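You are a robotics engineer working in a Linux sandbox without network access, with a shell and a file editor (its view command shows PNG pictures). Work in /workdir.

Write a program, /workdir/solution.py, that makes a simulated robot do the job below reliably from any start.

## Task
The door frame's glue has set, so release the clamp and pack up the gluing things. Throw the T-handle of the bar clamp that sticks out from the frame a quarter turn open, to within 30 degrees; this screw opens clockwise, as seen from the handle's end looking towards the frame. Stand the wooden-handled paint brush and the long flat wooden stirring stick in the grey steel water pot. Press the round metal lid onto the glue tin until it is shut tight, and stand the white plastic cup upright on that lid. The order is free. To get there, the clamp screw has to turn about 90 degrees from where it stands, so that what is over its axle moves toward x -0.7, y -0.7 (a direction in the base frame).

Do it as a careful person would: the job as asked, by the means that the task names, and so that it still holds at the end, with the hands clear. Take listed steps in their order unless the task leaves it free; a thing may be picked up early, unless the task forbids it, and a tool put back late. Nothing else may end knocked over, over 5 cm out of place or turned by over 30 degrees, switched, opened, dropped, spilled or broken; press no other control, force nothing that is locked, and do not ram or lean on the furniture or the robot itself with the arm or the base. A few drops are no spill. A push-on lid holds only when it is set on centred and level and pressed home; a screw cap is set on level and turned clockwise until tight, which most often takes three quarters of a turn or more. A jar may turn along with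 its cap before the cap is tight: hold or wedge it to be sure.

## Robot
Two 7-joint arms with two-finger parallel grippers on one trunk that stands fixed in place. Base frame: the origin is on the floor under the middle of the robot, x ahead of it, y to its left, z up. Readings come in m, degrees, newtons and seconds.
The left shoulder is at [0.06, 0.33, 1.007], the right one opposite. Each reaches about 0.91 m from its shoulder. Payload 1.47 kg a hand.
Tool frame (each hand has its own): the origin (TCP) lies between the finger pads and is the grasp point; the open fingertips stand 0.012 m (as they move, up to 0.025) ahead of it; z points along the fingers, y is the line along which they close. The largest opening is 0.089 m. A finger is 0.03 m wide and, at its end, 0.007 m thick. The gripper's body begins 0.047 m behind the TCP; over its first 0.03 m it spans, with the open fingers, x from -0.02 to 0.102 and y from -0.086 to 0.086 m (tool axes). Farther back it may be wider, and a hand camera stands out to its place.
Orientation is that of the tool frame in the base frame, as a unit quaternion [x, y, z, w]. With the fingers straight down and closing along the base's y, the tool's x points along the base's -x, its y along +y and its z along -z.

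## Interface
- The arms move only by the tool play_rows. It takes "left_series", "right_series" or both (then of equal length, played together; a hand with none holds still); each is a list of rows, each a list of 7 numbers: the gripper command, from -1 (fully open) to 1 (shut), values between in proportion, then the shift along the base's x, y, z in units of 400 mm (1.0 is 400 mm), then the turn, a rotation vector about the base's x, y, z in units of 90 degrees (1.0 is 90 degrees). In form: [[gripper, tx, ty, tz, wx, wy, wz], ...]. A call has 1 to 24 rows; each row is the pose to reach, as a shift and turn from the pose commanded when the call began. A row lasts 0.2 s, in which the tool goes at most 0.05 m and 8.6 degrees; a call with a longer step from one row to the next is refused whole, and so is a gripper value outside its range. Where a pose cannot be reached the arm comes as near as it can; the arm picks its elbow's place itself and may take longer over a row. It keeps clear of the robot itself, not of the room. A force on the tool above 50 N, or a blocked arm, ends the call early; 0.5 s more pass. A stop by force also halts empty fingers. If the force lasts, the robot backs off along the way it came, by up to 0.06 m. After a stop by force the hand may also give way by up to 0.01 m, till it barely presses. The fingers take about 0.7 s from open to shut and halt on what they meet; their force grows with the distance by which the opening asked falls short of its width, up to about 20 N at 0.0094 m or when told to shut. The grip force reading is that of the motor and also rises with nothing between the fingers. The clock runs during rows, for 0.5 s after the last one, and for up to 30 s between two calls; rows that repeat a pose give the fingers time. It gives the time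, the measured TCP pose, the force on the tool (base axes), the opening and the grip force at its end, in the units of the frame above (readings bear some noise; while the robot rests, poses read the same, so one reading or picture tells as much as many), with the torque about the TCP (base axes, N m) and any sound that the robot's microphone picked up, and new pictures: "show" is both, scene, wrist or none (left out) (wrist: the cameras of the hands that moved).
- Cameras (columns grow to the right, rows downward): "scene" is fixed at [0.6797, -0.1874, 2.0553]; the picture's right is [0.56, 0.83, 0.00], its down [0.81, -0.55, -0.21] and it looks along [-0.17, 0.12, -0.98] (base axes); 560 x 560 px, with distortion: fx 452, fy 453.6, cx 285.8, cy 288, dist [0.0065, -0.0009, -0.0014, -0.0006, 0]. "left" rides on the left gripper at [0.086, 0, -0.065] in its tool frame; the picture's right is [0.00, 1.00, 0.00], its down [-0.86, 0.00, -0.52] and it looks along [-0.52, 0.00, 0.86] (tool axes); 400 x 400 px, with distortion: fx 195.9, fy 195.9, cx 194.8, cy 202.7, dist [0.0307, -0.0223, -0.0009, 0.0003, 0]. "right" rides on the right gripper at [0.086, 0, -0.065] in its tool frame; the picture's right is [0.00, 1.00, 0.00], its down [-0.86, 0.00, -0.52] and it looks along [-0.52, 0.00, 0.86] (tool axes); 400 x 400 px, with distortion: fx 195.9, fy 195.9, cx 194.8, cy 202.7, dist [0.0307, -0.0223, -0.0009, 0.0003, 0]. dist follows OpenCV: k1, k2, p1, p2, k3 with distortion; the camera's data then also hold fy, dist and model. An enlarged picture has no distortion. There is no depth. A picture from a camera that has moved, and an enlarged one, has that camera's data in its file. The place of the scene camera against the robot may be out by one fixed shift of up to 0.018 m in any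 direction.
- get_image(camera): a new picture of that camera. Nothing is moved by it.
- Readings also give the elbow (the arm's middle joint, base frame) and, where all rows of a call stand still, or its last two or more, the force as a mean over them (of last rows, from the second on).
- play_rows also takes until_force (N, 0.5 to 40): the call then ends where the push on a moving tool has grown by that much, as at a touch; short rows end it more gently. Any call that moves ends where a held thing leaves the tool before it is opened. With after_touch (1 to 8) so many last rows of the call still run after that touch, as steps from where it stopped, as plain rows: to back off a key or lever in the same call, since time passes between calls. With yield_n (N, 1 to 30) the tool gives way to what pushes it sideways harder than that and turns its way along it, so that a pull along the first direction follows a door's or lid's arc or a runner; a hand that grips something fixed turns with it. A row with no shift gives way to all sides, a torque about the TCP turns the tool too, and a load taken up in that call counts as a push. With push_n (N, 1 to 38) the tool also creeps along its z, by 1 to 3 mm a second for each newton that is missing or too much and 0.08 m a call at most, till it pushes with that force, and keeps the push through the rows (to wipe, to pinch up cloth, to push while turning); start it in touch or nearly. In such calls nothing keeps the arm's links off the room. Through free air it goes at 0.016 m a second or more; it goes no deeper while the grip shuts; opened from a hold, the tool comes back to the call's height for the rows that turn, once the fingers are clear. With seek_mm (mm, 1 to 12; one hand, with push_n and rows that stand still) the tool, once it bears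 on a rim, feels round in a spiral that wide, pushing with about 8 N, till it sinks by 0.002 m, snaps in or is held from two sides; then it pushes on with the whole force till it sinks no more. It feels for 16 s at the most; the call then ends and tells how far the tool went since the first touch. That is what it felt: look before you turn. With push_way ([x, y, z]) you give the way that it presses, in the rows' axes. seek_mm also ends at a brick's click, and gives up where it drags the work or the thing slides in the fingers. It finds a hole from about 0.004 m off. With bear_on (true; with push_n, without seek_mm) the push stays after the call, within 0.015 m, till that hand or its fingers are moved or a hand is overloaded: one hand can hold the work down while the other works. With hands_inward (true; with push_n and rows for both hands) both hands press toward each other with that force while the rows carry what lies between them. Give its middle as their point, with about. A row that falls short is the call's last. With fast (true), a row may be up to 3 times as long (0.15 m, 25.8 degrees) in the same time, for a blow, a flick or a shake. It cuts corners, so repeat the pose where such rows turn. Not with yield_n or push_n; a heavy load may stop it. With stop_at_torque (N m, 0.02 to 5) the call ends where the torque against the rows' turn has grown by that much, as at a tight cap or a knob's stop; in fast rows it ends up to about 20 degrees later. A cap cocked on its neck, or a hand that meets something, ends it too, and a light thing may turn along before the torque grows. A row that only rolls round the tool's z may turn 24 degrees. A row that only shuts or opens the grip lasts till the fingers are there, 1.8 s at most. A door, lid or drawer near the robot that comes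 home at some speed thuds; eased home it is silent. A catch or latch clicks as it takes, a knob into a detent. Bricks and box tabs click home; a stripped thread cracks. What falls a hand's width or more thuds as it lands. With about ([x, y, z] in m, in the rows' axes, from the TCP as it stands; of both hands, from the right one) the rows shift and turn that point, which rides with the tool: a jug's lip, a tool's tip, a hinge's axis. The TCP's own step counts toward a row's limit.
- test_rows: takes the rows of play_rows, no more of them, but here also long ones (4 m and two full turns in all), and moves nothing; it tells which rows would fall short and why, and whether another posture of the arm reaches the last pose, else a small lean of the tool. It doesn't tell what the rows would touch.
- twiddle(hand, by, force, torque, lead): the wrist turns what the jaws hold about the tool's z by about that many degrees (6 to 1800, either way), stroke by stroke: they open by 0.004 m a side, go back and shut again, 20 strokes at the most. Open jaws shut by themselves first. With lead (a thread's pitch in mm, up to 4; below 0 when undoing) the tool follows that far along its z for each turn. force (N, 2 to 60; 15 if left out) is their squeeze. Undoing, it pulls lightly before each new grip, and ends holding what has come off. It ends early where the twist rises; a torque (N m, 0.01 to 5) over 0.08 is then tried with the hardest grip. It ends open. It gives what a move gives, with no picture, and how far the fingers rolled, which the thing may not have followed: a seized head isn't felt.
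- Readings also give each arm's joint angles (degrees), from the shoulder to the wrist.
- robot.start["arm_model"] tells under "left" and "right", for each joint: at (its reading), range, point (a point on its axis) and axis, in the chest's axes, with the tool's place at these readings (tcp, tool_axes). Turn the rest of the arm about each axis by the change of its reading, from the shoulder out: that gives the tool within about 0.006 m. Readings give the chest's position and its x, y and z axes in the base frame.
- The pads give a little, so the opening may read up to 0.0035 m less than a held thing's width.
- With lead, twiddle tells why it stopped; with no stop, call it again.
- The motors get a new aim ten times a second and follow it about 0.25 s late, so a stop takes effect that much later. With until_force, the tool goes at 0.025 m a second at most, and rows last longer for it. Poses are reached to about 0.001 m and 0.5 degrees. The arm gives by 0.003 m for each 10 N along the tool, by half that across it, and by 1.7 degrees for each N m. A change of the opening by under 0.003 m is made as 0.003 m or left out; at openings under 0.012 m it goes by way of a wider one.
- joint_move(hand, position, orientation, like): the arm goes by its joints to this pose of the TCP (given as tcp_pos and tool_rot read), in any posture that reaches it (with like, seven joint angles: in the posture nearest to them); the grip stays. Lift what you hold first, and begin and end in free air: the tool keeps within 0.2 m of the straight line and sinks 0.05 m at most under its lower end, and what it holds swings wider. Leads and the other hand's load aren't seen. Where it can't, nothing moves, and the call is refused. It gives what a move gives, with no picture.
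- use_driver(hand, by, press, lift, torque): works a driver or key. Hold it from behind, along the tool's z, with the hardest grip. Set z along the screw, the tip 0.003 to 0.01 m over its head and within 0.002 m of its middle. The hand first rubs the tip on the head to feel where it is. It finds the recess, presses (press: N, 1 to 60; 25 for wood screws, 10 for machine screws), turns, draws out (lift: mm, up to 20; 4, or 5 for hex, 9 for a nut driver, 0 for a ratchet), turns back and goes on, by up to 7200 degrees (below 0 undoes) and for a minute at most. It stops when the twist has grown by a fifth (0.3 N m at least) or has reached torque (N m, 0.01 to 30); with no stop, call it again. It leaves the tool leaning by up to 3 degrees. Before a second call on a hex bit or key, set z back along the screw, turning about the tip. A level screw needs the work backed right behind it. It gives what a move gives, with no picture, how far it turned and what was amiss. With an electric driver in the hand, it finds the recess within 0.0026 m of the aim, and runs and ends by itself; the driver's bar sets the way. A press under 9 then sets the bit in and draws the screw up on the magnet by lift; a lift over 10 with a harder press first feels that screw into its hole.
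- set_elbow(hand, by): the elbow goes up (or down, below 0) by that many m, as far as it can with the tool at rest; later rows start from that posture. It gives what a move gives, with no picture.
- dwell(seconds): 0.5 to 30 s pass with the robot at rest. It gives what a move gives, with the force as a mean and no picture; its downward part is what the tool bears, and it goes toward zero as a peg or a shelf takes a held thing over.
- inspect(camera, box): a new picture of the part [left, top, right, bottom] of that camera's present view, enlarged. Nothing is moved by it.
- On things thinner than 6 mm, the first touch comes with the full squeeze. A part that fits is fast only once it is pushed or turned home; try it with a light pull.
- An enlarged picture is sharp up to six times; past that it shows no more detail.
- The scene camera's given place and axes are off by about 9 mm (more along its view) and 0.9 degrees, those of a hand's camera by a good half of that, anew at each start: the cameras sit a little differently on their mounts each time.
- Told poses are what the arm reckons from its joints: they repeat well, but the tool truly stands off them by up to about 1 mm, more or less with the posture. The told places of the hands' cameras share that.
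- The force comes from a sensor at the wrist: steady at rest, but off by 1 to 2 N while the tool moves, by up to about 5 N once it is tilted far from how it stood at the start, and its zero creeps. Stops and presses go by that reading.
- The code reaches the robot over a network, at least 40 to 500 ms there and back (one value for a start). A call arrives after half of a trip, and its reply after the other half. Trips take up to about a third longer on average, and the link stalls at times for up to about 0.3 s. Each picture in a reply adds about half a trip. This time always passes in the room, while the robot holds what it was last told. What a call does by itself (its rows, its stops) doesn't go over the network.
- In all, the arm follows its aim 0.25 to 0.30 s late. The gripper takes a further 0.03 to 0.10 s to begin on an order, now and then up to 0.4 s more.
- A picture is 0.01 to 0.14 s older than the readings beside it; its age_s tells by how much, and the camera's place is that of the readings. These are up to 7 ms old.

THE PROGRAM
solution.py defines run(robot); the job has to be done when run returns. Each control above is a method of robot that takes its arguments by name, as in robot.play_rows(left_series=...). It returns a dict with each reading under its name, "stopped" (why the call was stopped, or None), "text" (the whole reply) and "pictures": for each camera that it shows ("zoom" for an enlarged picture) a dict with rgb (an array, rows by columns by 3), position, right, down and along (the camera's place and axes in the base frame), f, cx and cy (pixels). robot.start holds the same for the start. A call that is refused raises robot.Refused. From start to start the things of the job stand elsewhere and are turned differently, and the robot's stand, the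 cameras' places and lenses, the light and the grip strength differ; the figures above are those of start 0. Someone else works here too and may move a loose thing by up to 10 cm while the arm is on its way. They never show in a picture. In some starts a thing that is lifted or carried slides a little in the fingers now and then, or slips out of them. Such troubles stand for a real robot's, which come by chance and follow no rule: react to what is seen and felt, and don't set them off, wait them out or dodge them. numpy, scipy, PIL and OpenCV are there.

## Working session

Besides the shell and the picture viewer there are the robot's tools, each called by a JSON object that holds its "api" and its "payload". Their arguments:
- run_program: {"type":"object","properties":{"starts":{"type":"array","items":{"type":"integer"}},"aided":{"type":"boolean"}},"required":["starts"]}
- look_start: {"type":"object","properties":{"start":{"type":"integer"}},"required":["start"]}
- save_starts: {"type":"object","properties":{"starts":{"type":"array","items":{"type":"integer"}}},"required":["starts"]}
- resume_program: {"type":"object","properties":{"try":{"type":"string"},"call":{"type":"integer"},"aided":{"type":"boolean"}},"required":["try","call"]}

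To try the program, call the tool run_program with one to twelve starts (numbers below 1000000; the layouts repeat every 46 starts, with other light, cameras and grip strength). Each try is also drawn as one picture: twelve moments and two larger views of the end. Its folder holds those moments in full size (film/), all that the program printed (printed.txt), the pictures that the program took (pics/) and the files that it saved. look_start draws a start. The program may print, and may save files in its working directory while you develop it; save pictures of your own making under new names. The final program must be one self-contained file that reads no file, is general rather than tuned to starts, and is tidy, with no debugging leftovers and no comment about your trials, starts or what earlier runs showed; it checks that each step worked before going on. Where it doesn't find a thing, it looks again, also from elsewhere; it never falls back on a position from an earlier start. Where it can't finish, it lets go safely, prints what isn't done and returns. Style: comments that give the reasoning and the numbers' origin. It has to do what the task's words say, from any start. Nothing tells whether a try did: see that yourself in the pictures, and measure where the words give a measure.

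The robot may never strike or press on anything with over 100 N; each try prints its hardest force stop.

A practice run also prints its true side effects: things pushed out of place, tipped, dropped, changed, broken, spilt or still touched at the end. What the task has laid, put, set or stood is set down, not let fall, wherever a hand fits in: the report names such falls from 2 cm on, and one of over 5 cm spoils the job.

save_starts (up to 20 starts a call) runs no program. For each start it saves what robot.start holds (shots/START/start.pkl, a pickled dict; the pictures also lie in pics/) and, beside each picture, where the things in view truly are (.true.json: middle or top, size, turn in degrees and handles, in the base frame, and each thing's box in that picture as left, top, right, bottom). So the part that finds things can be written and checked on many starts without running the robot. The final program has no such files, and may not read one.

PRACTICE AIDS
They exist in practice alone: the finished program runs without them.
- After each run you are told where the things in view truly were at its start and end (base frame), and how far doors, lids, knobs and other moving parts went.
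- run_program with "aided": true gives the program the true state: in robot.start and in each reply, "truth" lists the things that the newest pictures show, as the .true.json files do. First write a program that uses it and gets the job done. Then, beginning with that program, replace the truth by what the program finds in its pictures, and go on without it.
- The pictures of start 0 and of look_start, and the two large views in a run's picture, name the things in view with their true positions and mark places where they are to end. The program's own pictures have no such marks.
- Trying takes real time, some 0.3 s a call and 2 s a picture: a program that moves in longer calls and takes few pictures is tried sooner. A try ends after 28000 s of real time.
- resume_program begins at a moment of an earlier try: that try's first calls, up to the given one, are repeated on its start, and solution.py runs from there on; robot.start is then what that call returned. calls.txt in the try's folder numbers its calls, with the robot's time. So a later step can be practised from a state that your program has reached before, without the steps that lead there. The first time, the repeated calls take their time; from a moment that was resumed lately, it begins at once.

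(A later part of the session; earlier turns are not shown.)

```bash
cd /workdir; sed -n 1,420p src/e_job.py
```

```text
# ------------------------------------------------------------------------------------ the job

PARK = np.array([-110.0, -35.0, 0.0, 115.0, 0.0, 100.0, 0.0])    # folded high, out to its own side
AZIMUTHS = range(0, 360, 20)
# What is looked at, how the hand is turned from pointing straight out, and from how far.
CALIBRATION_VIEWS = (("pot", 90, 0.22), ("tin", -90, 0.22), ("cup", 0, 0.24), ("tin", 90, 0.3), ("lid", 0, 0.3))
DRAG_OPENING = 0.02     # two fingertips side by side keep what they drag from spinning
OVERHANG = 0.030        # of the lid over the frame's edge: a good bite, its middle still 25 mm in
AWKWARD, HOPELESS = 4.5, 9.0    # costs of a grasp: a gap of millimetres and a joint near its limit; no way
CUP_GRIP = 0.071        # 5 mm under the rim's width: the thin cup gives and is held with about 8 N


@dataclass
class Rod:
    """The brush or the stick.  Its own frame: x toward the end that goes down, z out of its face."""
    half_length: float
    half_width: float
    thickness: float
    grips: dict         # where it may be held (along x from its middle): its width there
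    widths: tuple       # the limits of the opening when the fingers hold it
    opening: float      # of the fingers as they come down around it
    either_end: bool    # whether it may stand on either end

    def lying(self, thing):
        """Its own frame when it lies on the bench."""
        return pose(at_height(thing.place, BENCH + self.thickness / 2), turn(thing.azimuth * UP))

    def line(self, thing):
        """Points on the bench under its middle line."""
        return at_height(thing.place, BENCH) + np.outer(np.linspace(-1, 1, 13), self.half_length * thing.along)


RODS = {"brush": Rod(0.111, 0.026, 0.017, {-0.06: 0.028, -0.045: 0.024}, (0.015, 0.036), 0.05, False),
        "stick": Rod(0.151, 0.0105, 0.008, {-0.07: 0.02, -0.035: 0.02, -0.105: 0.02, 0.0: 0.02},
                     (0.005, 0.026), 0.042, True)}
STEPS = {"handle": "open the clamp", "lid": "press the lid onto the tin", "cup": "stand the cup on the lid",
         "brush": "stand the brush in the pot", "stick": "stand the stick in the pot"}


def fingertips_at(point, azimuth, tilt, opening):
    """The tool's pose at which the fingertips just touch a level face at this point."""
    tool = hand_pose(point, azimuth, tilt)
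    corner = (FINGER_HALF - 0.001) * abs(np.sin(np.radians(tilt)))      # the tips' edges are bevelled
    return shifted(backed(tool, tip_ahead(opening)), corner * UP)


def rod_grasp(rod, thing, end, grip, pitch):
    """The tool's pose to take a lying rod at, and the rod's own frame.

    The fingers point toward one end (1 or -1) by pitch, and the camera is on that end's side.  If
    that end goes down, the hand is above its grip once the rod is upright, and keeps the foot in view.
    """
    azimuth = thing.azimuth + 180.0 * (end < 0)
    frame = rod.lying(replace(thing, azimuth=azimuth) if rod.either_end else thing)
    # Tilted, the fingers cover the rod best about 9 mm behind the middle of their tips.
    point = at_height(thing.place, BENCH) + grip * frame[:3, 0] + 0.009 * min(pitch / 30, 1) * flat(azimuth)
    return fingertips_at(point, azimuth, pitch, rod.grips[grip]), frame


def rod_balls(rod, held):
    """Balls that cover a rod, in the tool frame; held is the rod's pose in that frame."""
    radius = max(rod.thickness / 2, 0.008)
    side = max(rod.half_width - radius, 0.0)
    points = np.unique([[x, y * side * (x > 0), 0.0] for y in (-1, 1)
                        for x in np.linspace(radius - rod.half_length, rod.half_length - radius, 9)], axis=0)
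    return np.column_stack([apply(held, points), np.full(len(points), radius)])


class Job:
    """The steps of the job, and what is known of the room and of how far the work has got."""

    def __init__(self, robot):
        self.arms = [Arm(robot, "right"), Arm(robot, "left")]
        self.eyes = Eyes(robot, self.arms)
        self.things = self.eyes.things
        self.clutter, self.hidden_clutter = [], []      # as the scene camera sees it, and where that is blind
        self.done, self.unseen = set(), set()
        self.scene = None           # the last survey's picture
        self.before = {}            # for each rod that has left its place, the picture from before that
        self.begun, self.failed = [], []        # first poses of the ways begun in this step, and of failed ones
        self.pot_side = None        # azimuth from the pot to the hand that stood the first rod in it

    # -------------------------------------------------------------------- the room and planning

    def thing_solid(self, name):
        """The room that a thing takes up, as it lies or as its step has left it."""
        thing, done = self.things[name], name in self.done
        if name == "handle":        # while it is unsure how the bar stands, both ways count
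            return Solid(thing.place, AXLE + 0.012 + BAR_HALF, 0.012, thing.azimuth, (0.01, BAR_HALF * (not done)))
        if name in RODS and done:       # it leans somewhere over the pot
            return Solid(self.things["pot"].place - 0.02 * thing.along, POT_FLOOR + 2 * RODS[name].half_length, 0.035,
                         thing.azimuth, (0.02, 0.0) if name == "brush" else (0.09, 0.06))
        if name in RODS:
            halves = RODS[name].half_length, RODS[name].half_width
            return Solid(thing.place, thing.place[2], 0.0, thing.azimuth, halves)
        radius = {"tin": TIN_RADIUS, "lid": LID_RADIUS, "cup": CUP_RADIUS, "pot": POT_RADIUS}[name]
        return Solid(thing.place, thing.place[2], radius)

    def solids(self, arm, without=()):
        """What this arm has to keep clear of, while the other one is parked."""
        other = self.arms[1 - self.arms.index(arm)]
        solids = {"plate": Solid(np.array([0.01, 0.0]), 0.745, halves=(0.14, 0.42)),
                  "mast": Solid(np.array([-0.05, 0.0]), 2.0, 0.05),
                  "other arm": Solid(other.chain.shoulder, 1.4, 0.16)}
        if other.parked:
            solids["other hand"] = Solid((other.chain.shoulder + other.place) / 2, 1.5, 0.25)
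        if "frame" not in self.things:      # nothing seen yet: stay over all that a bench may hold
            return {**solids, "bench": Solid(np.zeros(2), 1.0, halves=(2.0, 2.0))}
        solids.update(bench_solids(self.things["frame"]))
        solids.update({f"clutter {count}": solid for count, solid in enumerate(self.clutter + self.hidden_clutter)})
        solids.update({name: self.thing_solid(name) for name in self.things if name != "frame"})
        return {name: solid for name, solid in solids.items() if name not in without}

    def park(self, arm):
        """Fold the arm out of the other one's way and out of the scene camera's view of the things."""
        if not arm.parked:
            arm.travel(PARK, self.solids(arm))
            arm.parked = True

    def rate(self, ways, opening, touched=(), without=(), arm=None):
        """The ways that can be gone, best first.  Calling in the other arm costs a little."""
        rated = []
        for each in ([arm] if arm else self.arms) if ways else ():
            extra = 0.0 if each is self.arms[0] else 1.5
            rated += [replace(way, cost=way.cost + extra)
                      for way in rate_ways(each, ways, self.solids(each, without), opening, touched)]
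        return sorted(rated, key=lambda way: way.cost)

    def begin(self, ways, opening, touched=(), without=(), arm=None):
        """Take an arm to the first pose of the best way that the robot agrees to, and return it."""
        def cost(way):      # to come again from within 0.1 m and about 25 degrees of a failure costs more
            return way.cost + sum(np.abs((way.poses[0] - each) * [1, 1, 1, 4]).max() < 0.4 for each in self.failed)

        refusal = "no way within reach"
        for way in sorted(self.rate(ways, opening, touched, without, arm), key=cost)[:6]:
            arm = way.arm
            self.park(self.arms[1 - self.arms.index(arm)])
            if opening != arm.opening:
                arm.grip(opening)
            try:
                arm.travel(way.posture, self.solids(arm, without if arm.taken else ()), way.poses[0])
            except NoRoute as trouble:
                refusal = str(trouble)
                continue
            if arm.can_go(way.poses[1:]):
                self.begun.append(way.poses[0])
                return way
        raise NoRoute(refusal)

    def approach(self, name, make_way, choices, opening, touched=(), without=(), arm=None):
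        """Bring a hand to a way's second pose, close by a thing that two looks in a row show at rest.

        make_way(thing, *choice) lays a way out.  It is laid out again after each look; if the
        thing is no longer about where the plan had it, the planning begins again.
        """
        choices = list(choices)
        for _ in range(4):
            planned = self.things[name]
            ways = [replace(make_way(planned, *choice), note=choice) for choice in choices]
            way = self.begin(ways, opening, touched, without, arm)
            for looks in range(5):
                last, thing = self.things[name], self.eyes.look(way.arm, name)
                if apart(thing.place, planned.place) > 0.02 or abs(wrap(thing.azimuth - planned.azimuth)) > 8:
                    break
                way = replace(way, poses=make_way(thing, *way.note).poses)
                way.arm.move(way.poses[1])
                if looks and apart(thing.place, last.place) < 0.004:
                    return way
            way.arm.move(way.poses[0])
        raise Trouble(f"the {name} does not stay in one place")

    # ------------------------------------------------------------------------------ looking round

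    def view(self, target, azimuths=AZIMUTHS, distance=0.28):
        """A picture from a hand's camera over the target, as steep as can be; None if out of reach."""
        arm, target, ways = self.arms[0], at_height(target, TIN_TOP), []
        for azimuth, lean in product(azimuths, (-30, -15, 0, 15, 30)):
            sight = hand_pose(target, azimuth, lean)[:3, 2]
            axes = hand_pose(target, azimuth, lean + CAMERA_LEAN)[:3, :3]
            ways.append(Way([pose(target - distance * sight - axes @ CAMERA_PLACE, axes)], (lean / 20) ** 2))
        try:
            self.begin(ways, FULL_OPEN, arm=arm)
        except NoRoute:
            return None
        return self.eyes.picture(arm)

    def locate(self, name, scene):
        """Find a thing in the scene picture, or else with a hand's camera from several places."""
        def seen_in(picture):
            on_tin = name in self.things and name != "tin" and self.things[name].place[2] > TIN_TOP
            return picture and (on_tin and self.eyes.follow(name, picture) or self.eyes.find(name, picture))

        centre, reach = self.eyes.region(name)
        targets = [self.things[name].place] if name in self.things else []
        targets += [centre] + [centre + 0.45 * reach * flat(azimuth) for azimuth in (0, 90, 180, 270)]
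        if seen_in(scene) or any(seen_in(self.view(target)) for target in targets):
            return True
        self.unseen.add(name)
        return False

    def survey(self):
        """With the arms out of the way, see where everything is and whether what was done still holds."""
        for arm in self.arms:
            self.park(arm)
        scene, things = self.eyes.picture(), self.things
        self.scene, self.unseen = scene, set()
        for name in ("frame", "handle"):
            if name not in things and not self.locate(name, scene) and name == "frame":
                raise Trouble("the door frame is not to be seen")
        # What stands on top hides what is under it, and has gone along if the tin was moved.
        for name, under in (("cup", ("lid", "tin")), ("lid", ("tin",)), ("tin", ())):
            last = things.get(name)
            if self.locate(name, scene) and under and things[name].place[2] > TIN_TOP:
                if last and last.place[2] > TIN_TOP and apart(things[name].place, last.place) > 0.02:
                    for each in under:
                        things[each] = Thing(things[each].place + at_height(things[name].place - last.place, 0.0))
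                break
            if name not in self.unseen:
                self.done.discard(name)
        if self.done & set(RODS):       # they hide part of its rim, so it may go unnoticed where it was
            self.eyes.find("pot", scene)
        else:
            self.locate("pot", scene)
        for name in RODS:
            stands = name in self.before and "pot" in things and self.eyes.stands(name, self.before[name], scene)
            if not (stands and name in self.done) and self.locate(name, scene):
                self.done.discard(name)
            elif stands:        # it may also have slipped out of the fingers into the pot
                self.done.add(name)
                self.unseen.discard(name)
            if name not in self.done:       # else the other rod, once in the pot, could pass for it
                self.before.pop(name, None)
        self.clutter = self.clutter_in(scene)

    def clutter_in(self, picture):
        frame = bench_solids(self.things["frame"])
        known = [self.thing_solid(name) for name in self.things if name != "frame"]
        return self.eyes.clutter(picture, known + [frame["stile"], frame["rail"]])

    def calibrate(self):
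        """Look at the round things from several sides and heights, to learn how the cameras really sit.

        These views also show the clutter that lies where the scene camera is blind.
        """
        arm, views = self.arms[0], []
        names = [name for name in ("lid", "tin", "cup", "pot") if name in self.things]
        for name, side, distance in CALIBRATION_VIEWS:
            if name in names:
                target = self.things[name].place
                azimuths = bearing(target - arm.chain.shoulder) + side + np.array([0, -20, 20])
                picture = self.view(target, azimuths, distance)
                if picture:
                    views.append(picture)
                    for each in names:
                        self.eyes.follow(each, picture, 0.06)
        self.eyes.calibrate()
        # The last view shows the frame's corner from close by, where the lid will be slid over its edge.
        close = self.eyes.follow("frame", self.eyes.picture(arm), 0.06)
        self.park(arm)
        for name in ("handle",) if close else ("frame", "handle"):
            self.eyes.find(name, self.eyes.picture())
        self.survey()
        for picture in views:
            picture.set_right(self.eyes.mounts[arm.side])
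            self.hidden_clutter += [solid for solid in self.clutter_in(picture)
                                    if np.isnan(self.scene.tones_at(solid.centre[None, None])).any()]

    # ---------------------------------------------------------------------- touching and holding

    def land(self, arm, goal, slack, force=2.0):
        """Lower the hand till it touches, which should be at the goal; returns how much higher it was."""
        if arm.place[2] > goal[2, 3] + slack + 0.006:
            arm.move(shifted(goal, (slack + 0.004) * UP), step=0.02)
        if not arm.feel(shifted(goal, -slack * UP), force):
            raise Trouble("the hand met nothing where it should have touched")
        high = arm.place[2] - goal[2, 3]
        if high > slack:
            raise Trouble("the hand touched something too early")
        return high

    def lift(self, arm, height, opening):
        """Lift what has been gripped, noting how to put it back should the rest go wrong."""
        arm.taken = way = Way([shifted(arm.pose, height * UP), arm.pose], note=opening, posture=arm.posture)
        arm.move(way.poses[0], step=0.01)
        way.posture = arm.posture
        if not arm.holds():
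            raise Trouble("it slipped out of the fingers")

    def drag(self, name, strokes, azimuths):
        """Slide a flat thing along with the fingertips, by the cheapest stroke that can be made.

        strokes(thing) lists them: where to touch down, the shift, how much deeper than the first
        touch to go, and the cost.  The hand's azimuths count from the thing's own.
        """
        def make_way(thing, number, azimuth, tilt):
            (point, shift, depth, cost), azimuth = strokes(thing)[number], thing.azimuth + azimuth
            if depth > 0 and tilt:      # tilted fingers press with the corners on the hand's side
                point = point + 0.013 * np.cos(np.radians(tilt)) * flat(azimuth)
            start = fingertips_at(point, azimuth, tilt, DRAG_OPENING)
            lifted = shifted(start, shift + 0.035 * UP)
            return Way([shifted(backed(start, 0.09), 0.02 * UP), shifted(start, 0.035 * UP), start,
                        shifted(start, shift), lifted, backed(lifted, 0.07)], cost + (tilt / 30) ** 2)

        choices = product(range(len(strokes(self.things[name]))), azimuths, (0, 15, 30, 45, 55))
        way = self.approach(name, make_way, choices, DRAG_OPENING,
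                            (name, "bench") + ("stile", "rail", "tin") * (name == "lid"))
        arm, thing = way.arm, self.things[name]
        _, shift, depth, _ = strokes(thing)[way.note[0]]
        start = shifted(way.poses[2], (self.land(arm, way.poses[2], 0.005) - depth) * UP)
        arm.push(start, shifted(start, shift), step=0.006)
        arm.move(*way.poses[4:])
        top = BENCH + THICKNESS[name] if on_edge(name, thing) else thing.place[2]
        self.things[name] = replace(thing, place=at_height(thing.place + shift, top))
        self.eyes.look(arm, name)

    # -------------------------------------------------------------------------------- the clamp

    def open_clamp(self):
        """Push one end of the T-handle down and round with the shut fingers; about 2 N turn it.

        The handle's azimuth points along the screw to the frame.  Seen that way the screw opens
        clockwise, so the end on the right has to go down.  The hand leans to that side, the more so
        the farther the bar has turned, which keeps it clear of the end that rises.
        """
        def on_bar(handle, angle, lean, aside, roll, gap=0.0):
            tilt = lean + (50.0 - lean) * angle / 90.0
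            spoke = turn(angle * handle.along) @ -handle.across
            face = np.cross(spoke, handle.along)
            corner = 0.007 * abs(np.sin(np.radians(tilt - angle)))      # a fingertip is 7 mm thick
            point = handle.place + 0.062 * spoke + (BAR_RADIUS + corner + gap) * face
            tool = hand_pose(point, handle.azimuth + 90, tilt, roll) @ pose(np.zeros(3), turn([0, aside, 0]))
            return backed(tool, tip_ahead(0.0))

        def make_way(handle, *style):
            arc = [on_bar(handle, angle, *style) for angle in (0, 30, 60, 90)]
            away = shifted(arc[-1], -0.03 * handle.across)
            return Way([on_bar(handle, 0, *style, 0.13), on_bar(handle, 0, *style, 0.06), *arc,
                        away, shifted(away, 0.17 * UP)], abs(style[1]) / 25)

        styles = product((10, 30), (0, -15, 15, -30, 30), (90, -90))
        way = self.begin([replace(make_way(self.things["handle"], *style), note=style) for style in styles],
                         0.0, without=("handle",))
        arm = way.arm
        for pushes in range(4):
            angle = self.eyes.bar_angle(arm)
            handle = self.things["handle"]
            if abs(angle - 90) < 20:        # the angle is seen to within 10 degrees, and 30 are allowed
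                return
            if not -25 < angle < 90 or pushes == 3:
                break
            # The bar may be a little higher than it looks, and the fingers have to start above it.
            angle -= 10
            arm.move(on_bar(handle, angle, *way.note, 0.03))
            arm.push(*(on_bar(handle, each, *way.note) for each in np.linspace(angle, 91, 10)))
            arm.move(*make_way(handle, *way.note).poses[-2:])
        raise Trouble(f"the clamp's handle stands at {angle:.0f} degrees")

    # ---------------------------------------------------------------------------------- the lid

    def overhang(self, lid):
        """How far the lid lies out over the edge of the frame, or of the bench if it is down there."""
        frame = self.things["frame"]
        edge = 0.0 if lid.place[2] > FRAME else BENCH_MARGIN
        return (lid.place - frame.place) @ frame.across + LID_RADIUS - edge

    def slide_lid_out(self):
        """The lid is too wide for the jaws and too flat to lift: slide it out over the frame's edge."""
        frame = self.things["frame"]

        def strokes(lid):
            along = (lid.place - frame.place) @ frame.along
            wanted = np.clip(along, 0.05, 0.085) if lid.place[2] > FRAME else min(along, -0.09)
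            shift = (OVERHANG - self.overhang(lid)) * frame.across + (wanted - along) * frame.along
            # Pressed a little behind its middle it cannot tip over the edge; it creeps back by 8 %.
            return [(lid.place - 0.008 * frame.across, 1.08 * shift, 0.0012, 0.0)]

        for _ in range(4):
            if abs(self.overhang(self.things["lid"]) - OVERHANG) < 0.006:
                return
            self.drag("lid", strokes, AZIMUTHS)
        raise Trouble("the lid does not slide to the edge")

    def carry_lid(self):
        """Pinch the overhanging part with level fingers and lay the lid on the tin's rim."""
        frame, lid, tin = (self.things[name] for name in ("frame", "lid", "tin"))
        inside = LID_RADIUS - self.overhang(lid)     # from the lid's middle to the edge under it
        ways = []
        for skew, roll, swing in product((0, -10, 10, -20, 20, -30, 30), (90, -90), range(-120, 121, 20)):
            azimuth = frame.azimuth - 90 + skew
            # The lower finger stops 3 mm short of the frame's side, and later 4 mm outside the tin.
            reach = (inside + 0.003 + FINGER_HALF * abs(np.sin(np.radians(skew)))) / np.cos(np.radians(skew))
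            pinch = hand_pose(lid.place - LID_THICK / 2 * UP, azimuth, 90, roll)
            pinch = backed(pinch, reach + tip_ahead(0.024))
            laid = hand_pose(tin.place + LID_THICK / 2 * UP, azimuth + swing, 90, roll)
            laid = backed(laid, TIN_RADIUS + 0.004 + tip_ahead(0.018))
            over = shifted(laid, 0.03 * UP)
            ways.append(Way([shifted(backed(pinch, 0.05), 0.11 * UP), backed(pinch, 0.05), pinch,
                             shifted(pinch, (over[2, 3] - pinch[2, 3]) * UP), over, laid, backed(laid, 0.045),
                             shifted(backed(laid, 0.045), 0.08 * UP)],
                            (skew / 20) ** 2 + abs(swing) / 90, note=reach))
        way = self.begin(ways, 0.024, touched=("stile", "bench", "tin"), without=("lid",))
        arm, pinch, laid = way.arm, way.poses[2], way.poses[5]
        if self.eyes.moved("lid") or self.eyes.moved("tin"):
            raise Trouble("the lid or the tin has been moved")
        arm.move(way.poses[1], backed(pinch, 0.035))
        if arm.feel(pinch, 3.0):
            if apart(arm.place, pinch[:3, 3]) > 0.006:
                raise Trouble("the fingers ran into something beside the lid")
            arm.move(backed(arm.pose, 0.002))
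        arm.grip(0.0)
        if not 0.004 < arm.width < 0.012:
            raise Trouble("the fingers missed the lid")
        self.lift(arm, 0.015, 0.024)
        arm.move(*way.poses[3:5], step=0.025)
        self.land(arm, laid, 0.008, 1.5)
        arm.taken = None
        arm.grip(0.018)
        middle = backed(arm.pose, -way.note - tip_ahead(0.024))[:3, 3]
```

```bash
cd /workdir; sed -n 420,831p src/e_job.py
```

```text
        middle = backed(arm.pose, -way.note - tip_ahead(0.024))[:3, 3]
        self.things["lid"] = Thing(at_height(middle, TIN_TOP + LID_THICK))
        arm.move(backed(arm.pose, 0.045), step=0.01)
        arm.move(way.poses[7])

    def seat_lid(self):
        """Slide the lid over the rim till its plug drops into the opening, which centres it."""
        tin = self.things["tin"]

        def strokes(lid):
            # Pressed behind its middle it stays level.  Once it has dropped in, the fingers slip on.
            toward = unit(at_height(tin.place - lid.place, 0.0))
            return [(lid.place - 0.01 * toward, (1.08 * apart(tin.place, lid.place) + 0.003) * toward, 0.0015, 0.0)]

        for _ in range(4):
            if apart(self.things["lid"].place, tin.place) < 0.004:      # the two are seen to within 2 mm each
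                return
            self.drag("lid", strokes, AZIMUTHS)

    def press_lid(self):
        """Press the middle of the lid harder and harder, till it snaps home; tells whether it is shut."""
        def make_way(lid, azimuth):
            touch = fingertips_at(at_height(lid.place, LID_SHUT), azimuth, 0, DRAG_OPENING)
            return Way([shifted(touch, 0.09 * UP), shifted(touch, 0.03 * UP), touch, shifted(touch, -0.005 * UP)])
        way = self.approach("lid", make_way, product(AZIMUTHS), DRAG_OPENING, touched=("lid", "tin"))
        arm, touch = way.arm, way.poses[2]
        rest = arm.force
        self.land(arm, touch, 0.006)
        for _ in range(24):
            push = arm.force - rest
            # The arm gives sideways as it presses; going with that force keeps the tin from tipping.
            # It gives 0.3 mm a newton, so each step of 2.5 mm adds 8 N at the most.
            arm.push(shifted(arm.aim, 0.0003 * at_height(push, 0.0) - 0.0025 * UP))
            snapped = "snap" in arm.text or "click" in arm.text
            if snapped or (arm.force - rest)[2] > 44.0:     # a push fit takes 45 N at the most
                break
        arm.push(shifted(touch, 0.007 * UP))
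        high = self.land(arm, touch, 0.006)
        arm.move(way.poses[0])
        # Loose in the opening the lid stands 1 mm higher than shut, and on the rim 3 mm.
        return snapped or high < 0.0008

    def shut_tin(self):
        """Bring the lid onto the tin unless it lies there, centre it and press it home."""
        if self.things["lid"].place[2] < TIN_TOP:
            self.slide_lid_out()
            self.carry_lid()
        self.seat_lid()
        if not self.press_lid():
            raise Trouble("the lid did not snap home")
        self.things["lid"] = Thing(at_height(self.things["lid"].place, LID_SHUT))

    # ---------------------------------------------------------------------------------- the cup

    def stack_cup(self):
        """Take the cup just under its rim, lightly, and set it down on the middle of the lid."""
        def make_way(cup, azimuth, tilt, swing):
            grasp = hand_pose(cup.place - 0.006 * UP, azimuth, tilt)
            placed = hand_pose(self.things["lid"].place + (CUP_HEIGHT - 0.006) * UP, azimuth + swing, tilt)
            over, lifted = shifted(placed, 0.025 * UP), shifted(grasp, 0.03 * UP)
            # A stretched arm cannot lift straight up, so a far cup comes nearer as it rises.
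            share = 1.0 - 0.2 / max(apart(cup.place, placed[:3, 3]), 0.2)
            high = shifted(grasp, at_height(share * (placed - grasp)[:3, 3], over[2, 3] - grasp[2, 3]))
            return Way([backed(grasp, 0.13), backed(grasp, 0.07), grasp, lifted, high, over, placed,
                        backed(placed, 0.08), shifted(backed(placed, 0.1), 0.03 * UP)],
                       ((tilt - 35) / 20) ** 2 + abs(swing) / 120)

        def on_lid(cup):
            return cup.place[2] > TIN_TOP and apart(cup.place, self.things["lid"].place) < 0.02

        if on_lid(self.things["cup"]):
            return
        way = self.approach("cup", make_way, product(AZIMUTHS, (20, 35, 45, 55, 62), range(-120, 121, 30)),
                            FULL_OPEN, touched=("cup",))
        arm, placed = way.arm, way.poses[6]
        if arm.feel(way.poses[2], 2.5):
            raise Trouble("a finger met the cup's rim")
        arm.grip(CUP_GRIP)
        if not arm.holds() or arm.width > 0.08:
            raise Trouble("the fingers missed the cup")
        self.lift(arm, 0.03, FULL_OPEN)
        if self.eyes.moved("lid"):
            self.things["tin"] = Thing(at_height(self.things["lid"].place, TIN_TOP))
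            raise Trouble("the tin has been moved")
        arm.move(*way.poses[4:6], step=0.025)
        self.land(arm, placed, 0.012, 1.5)
        arm.taken = None
        arm.grip(FULL_OPEN)
        self.things["cup"] = Thing(self.things["lid"].place + CUP_HEIGHT * UP)
        arm.move(backed(arm.pose, 0.08), step=0.02)
        if not on_lid(self.eyes.look(arm, "cup")):
            raise Trouble("the cup is not on the middle of the lid")
        arm.move(way.poses[8])

    # -------------------------------------------------------------------------- brush and stick

    def ways_into_pot(self, name, held, nudge=0.0):
        """Ways to stand the held rod in the pot, with the hand on any side and nudged toward that side.

        The first rod is leant away from the hand.  That leaves a gap for the second one, whose
        middle is 12 mm to the hand's side at the rim, and 20 mm at the floor.
        """
        rod, pot, ways = RODS[name], self.things["pot"], []
        sides = AZIMUTHS if self.pot_side is None else self.pot_side + np.arange(-30, 31, 15)
        for side in sides:
            toward = flat(side)

            def tool_at(height, lean, aside=0.0):
                foot = at_height(pot.place, height) + (aside + nudge) * toward
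                if self.pot_side is not None:
                    foot += (0.02 - 0.09 * (height - POT_FLOOR)) * flat(self.pot_side)
                axes = turn(-lean * np.cross(UP, toward)) @ np.column_stack([-UP, np.cross(toward, -UP), toward])
                return pose(foot - rod.half_length * axes[:, 0], axes) @ np.linalg.inv(held)
            leant = tool_at(POT_FLOOR + 0.002, 6.0)
            away = shifted(backed(leant, 0.05), 0.02 * toward)
            ways.append(Way([tool_at(POT_TOP + 0.055, 0, 0.06), tool_at(POT_TOP + 0.035, 0), tool_at(POT_FLOOR, 0),
                             leant, away, shifted(away, 0.04 * toward + 0.03 * UP)],
                            0.0 if self.pot_side is None else abs(side - self.pot_side) / 40,
                            rod_balls(rod, held), side))
        return ways

    def ways_onto_bench(self, name, held, spots):
        """Ways to lay the held rod down at any of the spots, each of which comes with its cost."""
        rod, ways = RODS[name], []
        for cost, spot in spots:
            laid = rod.lying(spot) @ np.linalg.inv(held)
            ways.append(Way([shifted(laid, 0.11 * UP), laid, shifted(laid, 0.07 * UP)], cost, rod_balls(rod, held)))
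        return ways

    def rod_styles(self, name, spots=None):
        """The grasps (end, place on the rod, pitch) in which it can be stood in the pot, and their costs.

        With spots given, the grasps in which it can be laid down at one of them.
        """
        rod, styles = RODS[name], {}
        ends = (1, -1) if spots and not rod.either_end else (1,)
        pitches = (55, 45, 30, 15, 0) if spots else (45, 30, 15, 0)
        for end, (rank, grip), pitch in product(ends, enumerate(rod.grips), pitches):
            grasp, frame = rod_grasp(rod, self.things[name], end, grip, pitch)
            held = np.linalg.inv(grasp) @ frame
            ways = self.ways_onto_bench(name, held, spots) if spots else self.ways_into_pot(name, held)
            touched = ("bench",) if spots else ("pot", "bench", "brush")
            for best in self.rate(ways, rod.opening, touched, (name,), self.arms[0])[:1]:
                for each in (1, -1) if rod.either_end else (end,):
                    styles[each, grip, pitch] = best.cost + 0.5 * rank + ((pitch - 30) / 30) ** 2
        if not styles and not spots:
            raise NoRoute(f"no way to stand the {name} in the pot")
        return styles

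    def way_to_rod(self, name, thing, style, cost):
        grasp = rod_grasp(RODS[name], thing, *style)[0]
        inward = unit(at_height(self.arms[0].chain.shoulder - thing.place, 0.0))
        return Way([shifted(grasp, 0.11 * UP + 0.03 * inward), shifted(grasp, 0.04 * UP), grasp], cost)

    def strains(self, name, styles, things):
        """For each way that the rod might lie, what its best grasp would cost over an easy one."""
        easy, result = min(styles.values()), np.full(len(things), HOPELESS)
        ways = [replace(self.way_to_rod(name, thing, style, cost - easy), note=number)
                for number, thing in enumerate(things) for style, cost in styles.items()]
        for way in reversed(self.rate(ways, RODS[name].opening, ("bench",), (name,), self.arms[0])):
            result[way.note] = way.cost
        return result

    def gaps(self, name, lines, without=()):
        """How far the rod would be from each other thing, if it lay on each of these lines."""
        solids = self.solids(self.arms[0], (name, "bench", *without)).values()
        return np.array([solid.distance(lines).min(-1) for solid in solids]) - RODS[name].half_width

    def on_bench(self, lines):
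        """Whether all of a line lies safely inside the bench's front edge."""
        frame = self.things["frame"]
        return ((lines - frame.place) @ frame.across).max(-1) < -0.01

    def free_spots(self, name, styles):
        """Where the rod could lie in plain view with room around it and be easy to take, and the costs."""
        thing, shoulder = self.things[name], self.arms[0].chain.shoulder
        grid = level_grid(self.eyes.region(name)[0], np.arange(-0.3, 0.31, 0.05)).reshape(-1, 3)
        # Between 0.35 and 0.7 m from the shoulder the hand can be turned most freely.
        spots = [Thing(at_height(place, thing.place[2]), azimuth) for place in grid
                 if 0.35 < apart(place, shoulder) < 0.7 for azimuth in range(0, 360, 30)]
        lines = np.array([RODS[name].line(spot) for spot in spots])
        gaps = self.gaps(name, lines).min(0)
        free = (gaps > 0.02) & self.on_bench(lines) & np.isfinite(self.scene.tones_at(lines)).all((1, 2))
        costs = 20 * np.maximum(0.07 - gaps, 0) + [3 * apart(spot.place, thing.place) for spot in spots]
        numbers = sorted(np.flatnonzero(free), key=lambda number: costs[number])[:150]
        strains = self.strains(name, styles, [spots[number] for number in numbers])
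        return sorted(((costs[number] + strain, spots[number]) for number, strain in zip(numbers, strains)
                       if strain < AWKWARD - 1), key=lambda each: each[0])[:30]

    def lay_rod_anew(self, name, styles, spots):
        """Take the rod in one of these grasps, and lay it down at one of the spots."""
        arm, (held, _) = self.arms[0], self.pick_rod(name, styles)
        way = self.begin(self.ways_onto_bench(name, held, spots), arm.opening, ("bench",), (name,), arm)
        arm.move(shifted(way.poses[1], 0.025 * UP), step=0.02)
        arm.feel(shifted(way.poses[1], -0.006 * UP), 3.0)
        arm.taken, arm.load = None, NO_LOAD
        arm.grip(RODS[name].opening)
        arm.move(way.poses[2], step=0.02)
        self.survey()

    def drag_rod(self, name, styles, strain):
        """Drag the rod to where it is easier to take than with this strain; tells whether there was a way."""
        rod, thing, shoulder, options = RODS[name], self.things[name], self.arms[0].chain.shoulder, []
        shifts = [length * flat(azimuth) for azimuth, length in product(range(0, 360, 30), (0.05, 0.1))]
        moved = [replace(thing, place=thing.place + shift) for shift in shifts]
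        for shift, then in zip(shifts, self.strains(name, styles, moved)):
            swept = rod.line(thing) + np.linspace(0, 1, 9)[:, None, None] * shift
            gaps, firm = self.gaps(name, swept), self.gaps(name, swept, RODS)     # the other rod may give way
            if firm.min() > min(0.015, firm[:, 0].min() - 0.002) and self.on_bench(swept[-1]):
                nearer = apart(thing.place, shoulder) - apart(thing.place + shift, shoulder)
                # A pushed rod may also turn, which swings its ends by up to 5 cm.
                closing = (gaps[:, 0].clip(max=0.05) - gaps.min(1)).max()
                options.append((then + 5 * np.linalg.norm(shift) - 8 * nearer + 40 * max(closing, 0.0), shift))
        options = sorted((each for each in options if each[0] < strain), key=lambda each: each[0])[:12]

        def strokes(seen):
            if apart(seen.place, thing.place) > 0.02:
                raise Trouble(f"the {name} has been moved")
            # Sweeping it squarely from behind is surest.  Where there is no room for that, it is pressed on.
            result = [(seen.place, shift, 0.002, cost + 4.0) for cost, shift in options]
            for cost, shift in options:
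                side = np.sign(shift @ thing.across) * thing.across
                if unit(shift) @ side > 0.45:
                    behind = at_height(seen.place, BENCH) - (rod.half_width + FINGER_HALF + 0.005) * side
                    result.append((behind, shift + 0.007 * side, -0.002, cost + 4.0 * (1 - unit(shift) @ side)))
            return result
        # With the fingertips side by side along the rod, it does not spin.  The brush is wide enough
        # to be pressed on with them in any direction.
        try:
            self.drag(name, strokes, range(0, 360, 15) if name == "brush" else (-105, -90, -75, 75, 90, 105))
        except NoRoute:
            return False
        return True

    def lay_brush_flat(self):
        """Nudge a brush that stands on its narrow side over, toward the side that has more room.

        The fingertips pass 33 mm over the bench at the ferrule; the brush tips after 11 mm, and
        comes to lie about 34 mm aside.
        """
        def strokes(brush):
            result = []
            for side in (brush.across, -brush.across):
                fallen = RODS["brush"].line(brush) + 0.034 * side
                behind = at_height(brush.place, BENCH) + 0.03 * brush.along - (FINGER_HALF + 0.016) * side
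                cost = 100 * max(0.03 - self.gaps("brush", fallen).min(), 0.0) + 5 * (not self.on_bench(fallen))
                result.append((behind, 0.034 * side, -0.033, cost))
            return result
        self.drag("brush", strokes, range(0, 360, 15))

    def ready_rod(self, name):
        """See to a rod that lies too far out, the wrong way round or too close to other things.

        Gives the grasps in which it can be stood in the pot.
        """
        if on_edge(name, self.things[name]):
            self.lay_brush_flat()
        styles = self.rod_styles(name)
        for _ in range(4):
            lying = [self.things[name]]
            strain = self.strains(name, styles, lying)[0]
            if strain < AWKWARD:
                break
            spots = self.free_spots(name, styles)
            others = spots and self.rod_styles(name, spots)
            if others and self.strains(name, others, lying)[0] < strain - 1:
                self.lay_rod_anew(name, others, spots)
            elif not self.drag_rod(name, others or styles, strain):
                break
        return styles

    def pick_rod(self, name, styles):
        """Pick the rod up in one of these grasps; gives its pose in the hand, and the grasp's end."""
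        rod, arm = RODS[name], self.arms[0]
        way = self.approach(name, lambda thing, *style: self.way_to_rod(name, thing, style, styles[style]),
                            styles, rod.opening, (name, "bench"), arm=arm)
        self.land(arm, way.poses[2], 0.005)
        arm.move(shifted(arm.pose, 0.0015 * UP))
        arm.grip(0.0)
        if not rod.widths[0] < arm.width < rod.widths[1]:
            raise Trouble(f"the fingers missed the {name}")
        held = np.linalg.inv(arm.pose) @ rod_grasp(rod, self.things[name], *way.note)[1]
        held[1, 3] = 0.0        # the fingers have centred it
        if arm.width < 0.013:       # a stick that stood on its edge has its middle 6 mm higher
            held = shifted(held, 0.006 * held[:3, 2])
        self.before[name] = self.scene
        self.lift(arm, 0.04, rod.opening)
        arm.load = rod_balls(rod, held)
        # It rises straight up unless the arm is too stretched for that, or a tall thing stands close by.
        exits = [Way([arm.pose, shifted(arm.pose, 0.07 * UP + aside)], 10 * np.linalg.norm(aside), arm.load)
                 for aside in [np.zeros(3)] + [0.03 * flat(azimuth) for azimuth in range(0, 360, 45)]]
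        exits = rate_ways(arm, exits, self.solids(arm, (name,)), arm.width, posture=arm.posture) or exits
        arm.move(exits[0].poses[1], step=0.02)
        return held, way.note[0]

    def stand_in_pot(self, name):
        """Pick the rod up, lower it by feel to the pot's floor, lean it on the rim and let go."""
        if name == "brush" and not {"stick"} & (self.done | self.unseen):
            # Once the brush stands, it may bar the way to a stick that lies far out.
            self.ready_rod("stick")
        rod, arm, (held, end) = RODS[name], self.arms[0], self.pick_rod(name, self.ready_rod(name))
        # A rod that has pivoted unseen between the pads misses toward the hand, or away from it.
        for nudge in (0.0, -0.009, 0.009, -0.018, 0.0):
            held = self.eyes.in_hand(arm, name, held, end)
            arm.load = rod_balls(rod, held)
            way = self.begin(self.ways_into_pot(name, held), arm.opening, ("pot", "bench", "brush"), (name,), arm)
            if self.eyes.moved("pot"):
                continue
            held = self.eyes.in_hand(arm, name, held, end)
            poses = next(each for each in self.ways_into_pot(name, held, nudge) if each.note == way.note).poses
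            arm.move(poses[1], step=0.02)
            arm.feel(shifted(poses[2], -0.035 * UP), 1.5)
            if 0.005 < arm.place[2] - poses[2][2, 3] < 0.06:        # well under the rim: ease the other rod aside
                arm.feel(shifted(poses[2], -0.004 * UP), 3.0)
            high = arm.place[2] - poses[2][2, 3]
            # The bench feels like the pot's floor, so it is seen to that the rod has not been turned aside.
            foot = apply(arm.pose @ self.eyes.in_hand(arm, name, held, end), np.array([[rod.half_length, 0, 0]]))[0]
            inside = apart(foot, self.things["pot"].place) < POT_RADIUS + 0.005 and not self.eyes.moved("pot")
            # 3 cm short of the floor its foot is still 6 cm deep in the pot; it is wedged by the other rod.
            if inside and high < 0.03:
                break
            arm.move(poses[1], poses[0], step=0.02)
        else:
            raise Trouble(f"the {name} does not go down into the pot")
        arm.feel(shifted(poses[3], (arm.pose - poses[2])[:3, 3]), 1.5)
        arm.taken, arm.load = None, NO_LOAD
        arm.grip(0.045)
        self.done.add(name)
        self.pot_side = way.note if self.pot_side is None else self.pot_side
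        self.things[name] = Thing(self.things["pot"].place, way.note)
        arm.move(*poses[4:], step=0.02)

    # ------------------------------------------------------------------------- all of the steps

    def withdraw(self, arm):
        """Draw the hand back from whatever it is at: along the fingers, then up, as far as the arm can."""
        for goal in (backed(arm.pose, 0.05), shifted(backed(arm.pose, 0.06), 0.07 * UP)):
            try:
                arm.move(goal, step=0.02)
            except Trouble:
                pass

    def put_back(self, arm):
        """Set what is still in the hand down where it was taken from, and let go."""
        way = arm.taken
        if arm.holds():
            try:
                arm.move(shifted(arm.pose, np.clip(1.12 - arm.place[2], 0.0, 0.13) * UP), step=0.02)
                arm.travel(way.posture, self.solids(arm, RODS), way.poses[0])
                arm.feel(shifted(way.poses[1], -0.005 * UP), 2.0)
            except Trouble as trouble:
                print(f"  could not put it back: {trouble}")
        arm.taken, arm.load = None, NO_LOAD
        arm.grip(way.note)

    def let_go(self):
        """Leave the hands empty and clear of whatever they were at."""
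        for arm in self.arms:
            if arm.taken:
                self.put_back(arm)
            if not arm.parked:
                if arm.holds():
                    arm.grip(min(arm.width + 0.015, FULL_OPEN))
                self.withdraw(arm)

    def attempt(self, name, *actions):
        """Do the actions; after trouble, tell of it and get the hands clear.  Tells whether all went well."""
        self.begun = []
        try:
            for action in actions:
                action()
            return True
        except Trouble as trouble:
            print(f"{name}: {trouble}")
        self.failed += self.begun[-1:]
        try:
            self.let_go()
        except Trouble as trouble:
            print(f"{name}: while drawing back: {trouble}")
        return False

    def work(self):
        """Take the first step that is open and can be done, look the bench over, and so on."""
        steps = {"handle": (self.open_clamp, ()), "lid": (self.shut_tin, ("tin",)), "cup": (self.stack_cup, ("lid",)),
                 "brush": (lambda: self.stand_in_pot("brush"), ("pot",)),
                 "stick": (lambda: self.stand_in_pot("stick"), ("pot",))}
        tries = dict.fromkeys(steps, 0)
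        if not any(self.attempt("looking round", self.survey, self.calibrate) for _ in range(3)):
            return
        while True:
            ready = [name for name, (_, needs) in steps.items()
                     if name not in self.done and tries[name] < 8 and {name, *needs} <= set(self.things) - self.unseen
                     and (name != "cup" or "lid" in self.done)]
            if not ready:
                return
            name = ready[0]
            tries[name] += 1
            if self.attempt(name, steps[name][0]):
                self.done.add(name)
            if not any(self.attempt("looking round", self.survey) for _ in range(3)):
                return


def run(robot):
    """Do the job, and tell of whatever is left undone."""
    job = Job(robot)
    job.work()
    for name, step in STEPS.items():
        if name not in job.done:
            print(f"Not done: {step}.")
        elif name in job.unseen:
            print(f"Done, but not seen to hold at the end: {step}.")
```

```bash
cd /workdir; cat dev/t8.py; cat dev/t17.py; cat /tmp/ed.py; cat dev/mkresume.py; cat dev/drop.py; cat dev/spy.py
```

```text
"""regression of the stick's fit on all saved pictures"""
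from lib2 import *
def one(f):
    d=pickle.load(open(f,'rb')); t=d['all'].get('stirring stick')
    if not t or abs(t['centre'][2]-0.805)>0.007 or 'stick' not in d['things'] or not d['mounts']['right'].any(): return None
    p=pic2(d); true=Thing(at_height(t['centre'],0.808),t['yaw']); px=p.project(true.place)
    if not(20<px.min() and px.max()<p.size-20) or np.isnan(p.tones_at(true.place[None,None]+0.08*np.array([[true.along,-true.along]]))).all(): return None
    if d['cam']!='scene' and (apart(d['tool'][:3,3],true.place)>0.16 or d['width']>0.045): return None
    th,sc=p.fit_stick(SHAPES['stick'],replace(true,place=true.place+0.03*true.along))
    return f.split('runs/')[1][:22],d['cam'],round(1000*(th.place-true.place)@true.along,1),round(sc,2)
if __name__=='__main__':
    fs=sorted(glob.glob('/workdir/runs/02[2345]_*/L*right_picture_look.pkl'))+sorted(glob.glob('/workdir/runs/02[2345]_*/L0[3-6]*scene_picture_survey.pkl'))
    with Pool(2) as P_: r=[x for x in P_.map(one,fs) if x]
    e=np.array([x[2] for x in r]); print(len(r),np.percentile(np.abs(e),[50,90,99]),sum(x[3]<0.7 for x in r),sum(abs(x[2])>8 and x[3]>=.7 for x in r))
# stick on edge: find / follow on the saved pictures of try 028, and false positives on the others
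from lib2 import *
import glob
def one(f):
    d=pickle.load(open(f,'rb')); t=d['all'].get('stirring stick'); p=pic2(d)
    if not t or 'frame' not in d['things'] or not d['mounts']['right'].any(): return None
    e=Off(); e.things.update(est(d)); e.things.pop('stick',None)
    c,r=e.region('stick'); sh=SHAPES['stick on edge']
    fits=[p.fit_lying(sh,g) for g in p.search(sh,at_height(c,ON_EDGE['stick']),r,np.arange(0,180,3),4)]
    def off(th): return abs((th.place-t['centre'])@flat(t['yaw']+90))
    near=max([s for th,s in fits if off(th)<0.02]+[0]); far=max([s for th,s in fits if off(th)>=0.02]+[0])
    s=e.find('stick',p); th=e.things.get('stick')
    return dict(f=f.split('_start')[1][:26],z=t['centre'][2],tilt=t['tilt'],near=near,far=far,s=s,edge=bool(th and on_edge('stick',th)),err=th and ((th.place-t['centre'])@np.array([flat(t['yaw']),flat(t['yaw']+90)]).T*1000).round(0))
fs=sorted(glob.glob('/workdir/runs/028*/L*_view.pkl')+glob.glob('/workdir/runs/028*/L*_survey.pkl'))
if len(sys.argv)>1: fs=[f for f in fs if any(a in f for a in sys.argv[1:])]
with Pool(2) as P: R=[r for r in P.map(one,fs) if r]
pickle.dump(R,open('/tmp/t17.pkl','wb'))
for r in R:
    if r['z']<0.84 and 60<r['tilt']<120: print('EDGE',r['f'],r['z'],'%.2f %.2f %.2f'%(r['near'],r['far'],r['s']),r['edge'],r['err'])
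    elif r['edge'] or (r['s'] and (r['z']>0.85 or abs(r['err'][1])>6)): print('FALSE',r['f'],r['z'],r['tilt'],'%.2f %.2f %.2f'%(r['near'],r['far'],r['s']),r['edge'],r['err'])
print(len(R),np.sort([r['far'] for r in R])[-8:],np.sort([r['near'] for r in R if r['z']<0.806])[-8:])
import re
def sub(f,a,b):
    p='/workdir/src/'+f; s=open(p).read(); assert s.count(a)==1,(f,a,s.count(a)); open(p,'w').write(s.replace(a,b))
# usage: mkresume.py PKL done,names -> /tmp/resume.py (dev extra presetting the Job state)
import sys,pickle,numpy as np
sys.path.insert(0,'/workdir/dev')
from data import load
d=pickle.load(open(sys.argv[1],'rb')); st=load(0)[0]
def L(x): return {k:L(v) for k,v in x.items()} if isinstance(x,dict) else np.array(x).tolist()
open('/tmp/resume.py','w').write('''
_ST=%r
_TH=%r
_MO=%r
_run2=run
def run(robot):
    for k,v in _ST.items(): robot.start.setdefault(k,v)
    _run2(robot)
_init2=Job.__init__
def _j2(s,robot):
    _init2(s,robot); s.things.update({k:Thing(np.array(p),a) for k,(p,a) in _TH.items()}); s.eyes.mounts={k:np.array(v) for k,v in _MO.items()}; s.done|=set(%r)
Job.__init__=_j2
Job.calibrate=lambda s:None
'''%({k:L(st[k]) for k in ('arm_model','chest position','chest axes')},{k:(p.tolist(),float(a)) for k,(p,a) in d['things'].items()},L(d['mounts']),sys.argv[2].split(',')))

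# dev only: lets a carried rod fall now and then, to see where it lands and whether it is found again
_left={'brush':4,'stick':3}; _now=[None]; _rng=[None]
_pick=Job.pick_rod
def _p(s,name,styles):
    if _rng[0] is None: _rng[0]=np.random.default_rng(int(s.things['pot'].place[0]*1e5))
    r=_pick(s,name,styles)
    if _left[name]>0: _now[0]=[name,int(_rng[0].integers(1,14))]
    return r
Job.pick_rod=_p
_play=Arm.play
def _pl(s,poses,retries=3,**o):
    if _now[0] and s.taken and not o:
        name,k=_now[0]
        if k<len(poses) and k<20:
            _now[0]=None; _left[name]-=1; chunk=poses[:k+3]; rows=s.rows(chunk); key=s.side+'_series'
            for r in rows[key][k:]: r[0]=-0.2
            rep=s.robot.play_rows(**rows); s.read(rep); s.aim=s.pose; s.taken_=s.taken
            t=s.taken; s.taken=None; s.grip(0.05); s.grip(0.0); s.taken=t
            tr=s.robot.raw.get('paint brush' if name=='brush' else 'stirring stick')
            print('DROP',name,'hand',s.place.round(2),'->',tr['centre'],tr['tilt'],tr['yaw'])
            raise Trouble('test drop')
        _now[0][1]=max(k-len(poses),0)
    elif not s.taken: _now[0]=None
    return _play(s,poses,retries,**o)
Arm.play=_pl

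import pickle, builtins, time as _time
np.set_printoptions(suppress=True,precision=4,linewidth=170)
_log=[]
def print(*a):
    with open('log.txt','a') as f: builtins.print(*a,file=f)
    t=' '.join(str(x) for x in a)
    if t.split(':')[0] in ('handle','lid','cup','brush','stick','looking round','Not done') or t.startswith(('Done','  could')): builtins.print(t[:110])
_NAMES={'paint brush':'brush','stirring stick':'stick','brush water pot':'pot','glue tin':'tin','tin lid':'lid','glue cup':'cup','clamp screw':'handle'}
class Spy:
    """dev only: logs what the truth says after each call"""
    def __init__(s,robot):
        s._r=robot; s.start=robot.start; s.Refused=robot.Refused; s.last={}; s.n=0; s.tool=None; s.w=0.089; s.gf=0; s.raw={}; s.job=None; s.q=None
    def __getattr__(s,name):
        f=getattr(s._r,name)
        def call(**kw):
            s.n+=1
            try: r=f(**kw)
            except s.Refused as e:
                print('  #%d %s REFUSED %s'%(s.n,name,str(e)[:200])); raise
            if 'right_tcp_pos' in r:
                s.tool=pose(np.array(r['right_tcp_pos']),Rotation.from_quat(r['right_tool_rot']).as_matrix()); s.w=r['right_gripper_width']; s.gf=r['right_grip_force']; s.q=r['right_joint angles']
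            if name in('play_rows','joint_move','test_rows','dwell'):
                ex=[l[:170] for l in r['text'].split('\n') if not l.startswith(('left_','right_','chest','time','every row','truth')) and 'joints allow' not in l and 'changed by as much' not in l]
                if ex: print('  #%d %s'%(s.n,name),ex)
            for t in r.get('truth',[]) if s.tool is not None else []:
                n=t['name']; s.raw[n]=t; c=np.array(t['centre'],float); rel=s.tool[:3,:3].T@(c-s.tool[:3,3])
                if n in s.last and n not in('wooden wedge','clamp screw','clamp jaw','packing block'):
                    d=np.linalg.norm(c-s.last[n][0]); dr=np.linalg.norm(rel-s.last[n][1])
                    if d>0.003 and dr>0.003 and (s.last[n][2]>=s.n-4 or s.gf<3):
                        print('  #%d(%d) MOVED'%(s.n,s.last[n][2]),n,s.last[n][0],'->',c,'rel',s.last[n][1].round(3),'->',rel.round(3),'tilt',t.get('tilt'),'yaw',t.get('yaw'),'w',s.w)
                s.last[n]=(c,rel,s.n)
            if name in('get_image','inspect'):
                cam=kw['camera']; import sys as _s
                tag='_'.join(_s._getframe(k).f_code.co_name.strip('<>') for k in (2,3))
                pickle.dump(dict(pic=r['pictures']['zoom' if name=='inspect' else cam],all=dict(s.raw),cam=cam,tag=tag,tool=s.tool,width=s.w,q=s.q,mounts=s.job.eyes.mounts,things=dict((k,(v.place,v.azimuth)) for k,v in s.job.things.items())),open('L%03d_%s%s_%s.pkl'%(s.n,cam,'Z'*(name=='inspect'),tag),'wb'))
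            return r
        return call
_confirm=Eyes.confirm
def _c(s,name,picture,guesses):
    ok=_confirm(s,name,picture,guesses); spy=s.robot; t={_NAMES.get(k):v for k,v in spy.raw.items()}
    if not ok: print('    #%d %s %s not seen'%(spy.n,picture.camera,name)); return ok
    th=s.things[name]; k='handle' if name=='frame' else name
    if k in t:
        t=t[k]; az=t.get('yaw',0) if name in RODS else 0
        if k=='handle':
            ax=unit(np.array(t['axis'],float)); p=np.array(t['pivot'])-.0365*ax; az=bearing(ax)
            if name=='frame': p=at_height(p+.4115*ax-.197*np.cross(UP,ax),FRAME); az+=90
        else: p=at_height(t['centre'],t['foot_top_z'][1])
        e=(th.place-p)*1000
        print('    #%d %s %s err %.1f %.1f %.1f az %.1f s %.2f%s'%(spy.n,picture.camera,name,e@flat(az),e@flat(az+90),e[2],wrap(th.azimuth-az),ok,' WRONG' if np.abs(e).max()>(6 if s.mounts['right'].any() else 60) else ''))
    else: print('    #%d %s %s at'%(spy.n,picture.camera,name),th.place,round(th.azimuth,1))
    return ok
Eyes.confirm=_c
_bar=Eyes.bar_angle
def _b(s,arm):
    a=_bar(s,arm); print('    bar',a,arm.side,'true',s.robot.raw.get('clamp screw',{}).get('now')); return a
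Eyes.bar_angle=_b
_st=Eyes.stands
def _s(s,name,*a):
    r=_st(s,name,*a); print("    stands",name,r if name in s.robot.job.done else "True(na) %s"%r); return r
Eyes.stands=_s
_ih=Eyes.in_hand
def _i(s,arm,name,held,end):
    r=_ih(s,arm,name,held,end); t={_NAMES.get(k):v for k,v in s.robot.raw.items()}.get(name)
    print('    held',name,'changed' if r is not held else 'same','prior',(arm.pose@held)[:3,3],'new',(arm.pose@r)[:3,3],'true',t and t['centre'],'w',arm.width); return r
Eyes.in_hand=_i
_sv=Job.survey
def _v(s): _sv(s); print('survey',sorted(s.done),sorted(s.unseen))
Job.survey=_v
_dr=Job.drag
def _d(s,name,*a): print('stroke',name); return _dr(s,name,*a)
Job.drag=_d
_bg=Job.begin
def _g(s,*a,**k):
    w=_bg(s,*a,**k); print('    begin side ',w.arm.side,w.note,round(w.cost,2),'off %.0f'%np.abs(w.arm.posture-w.posture).max()); return w
Job.begin=_g
_la=Job.lay_rod_anew
def _l(s,name,*a): print('RELAY',name); return _la(s,name,*a)
Job.lay_rod_anew=_l
_cb=Job.calibrate
def _k(s):
    _cb(s); print('survey hidden',[(h.centre[:2].round(3),np.round(h.halves,3),h.top) for h in s.hidden_clutter])
Job.calibrate=_k
_init=Job.__init__
def _j(s,robot): _init(s,robot); robot.job=s
Job.__init__=_j
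_run=run
def run(robot):
    try: _run(Spy(robot))
    except Exception:
        import traceback; print(traceback.format_exc()); raise
```

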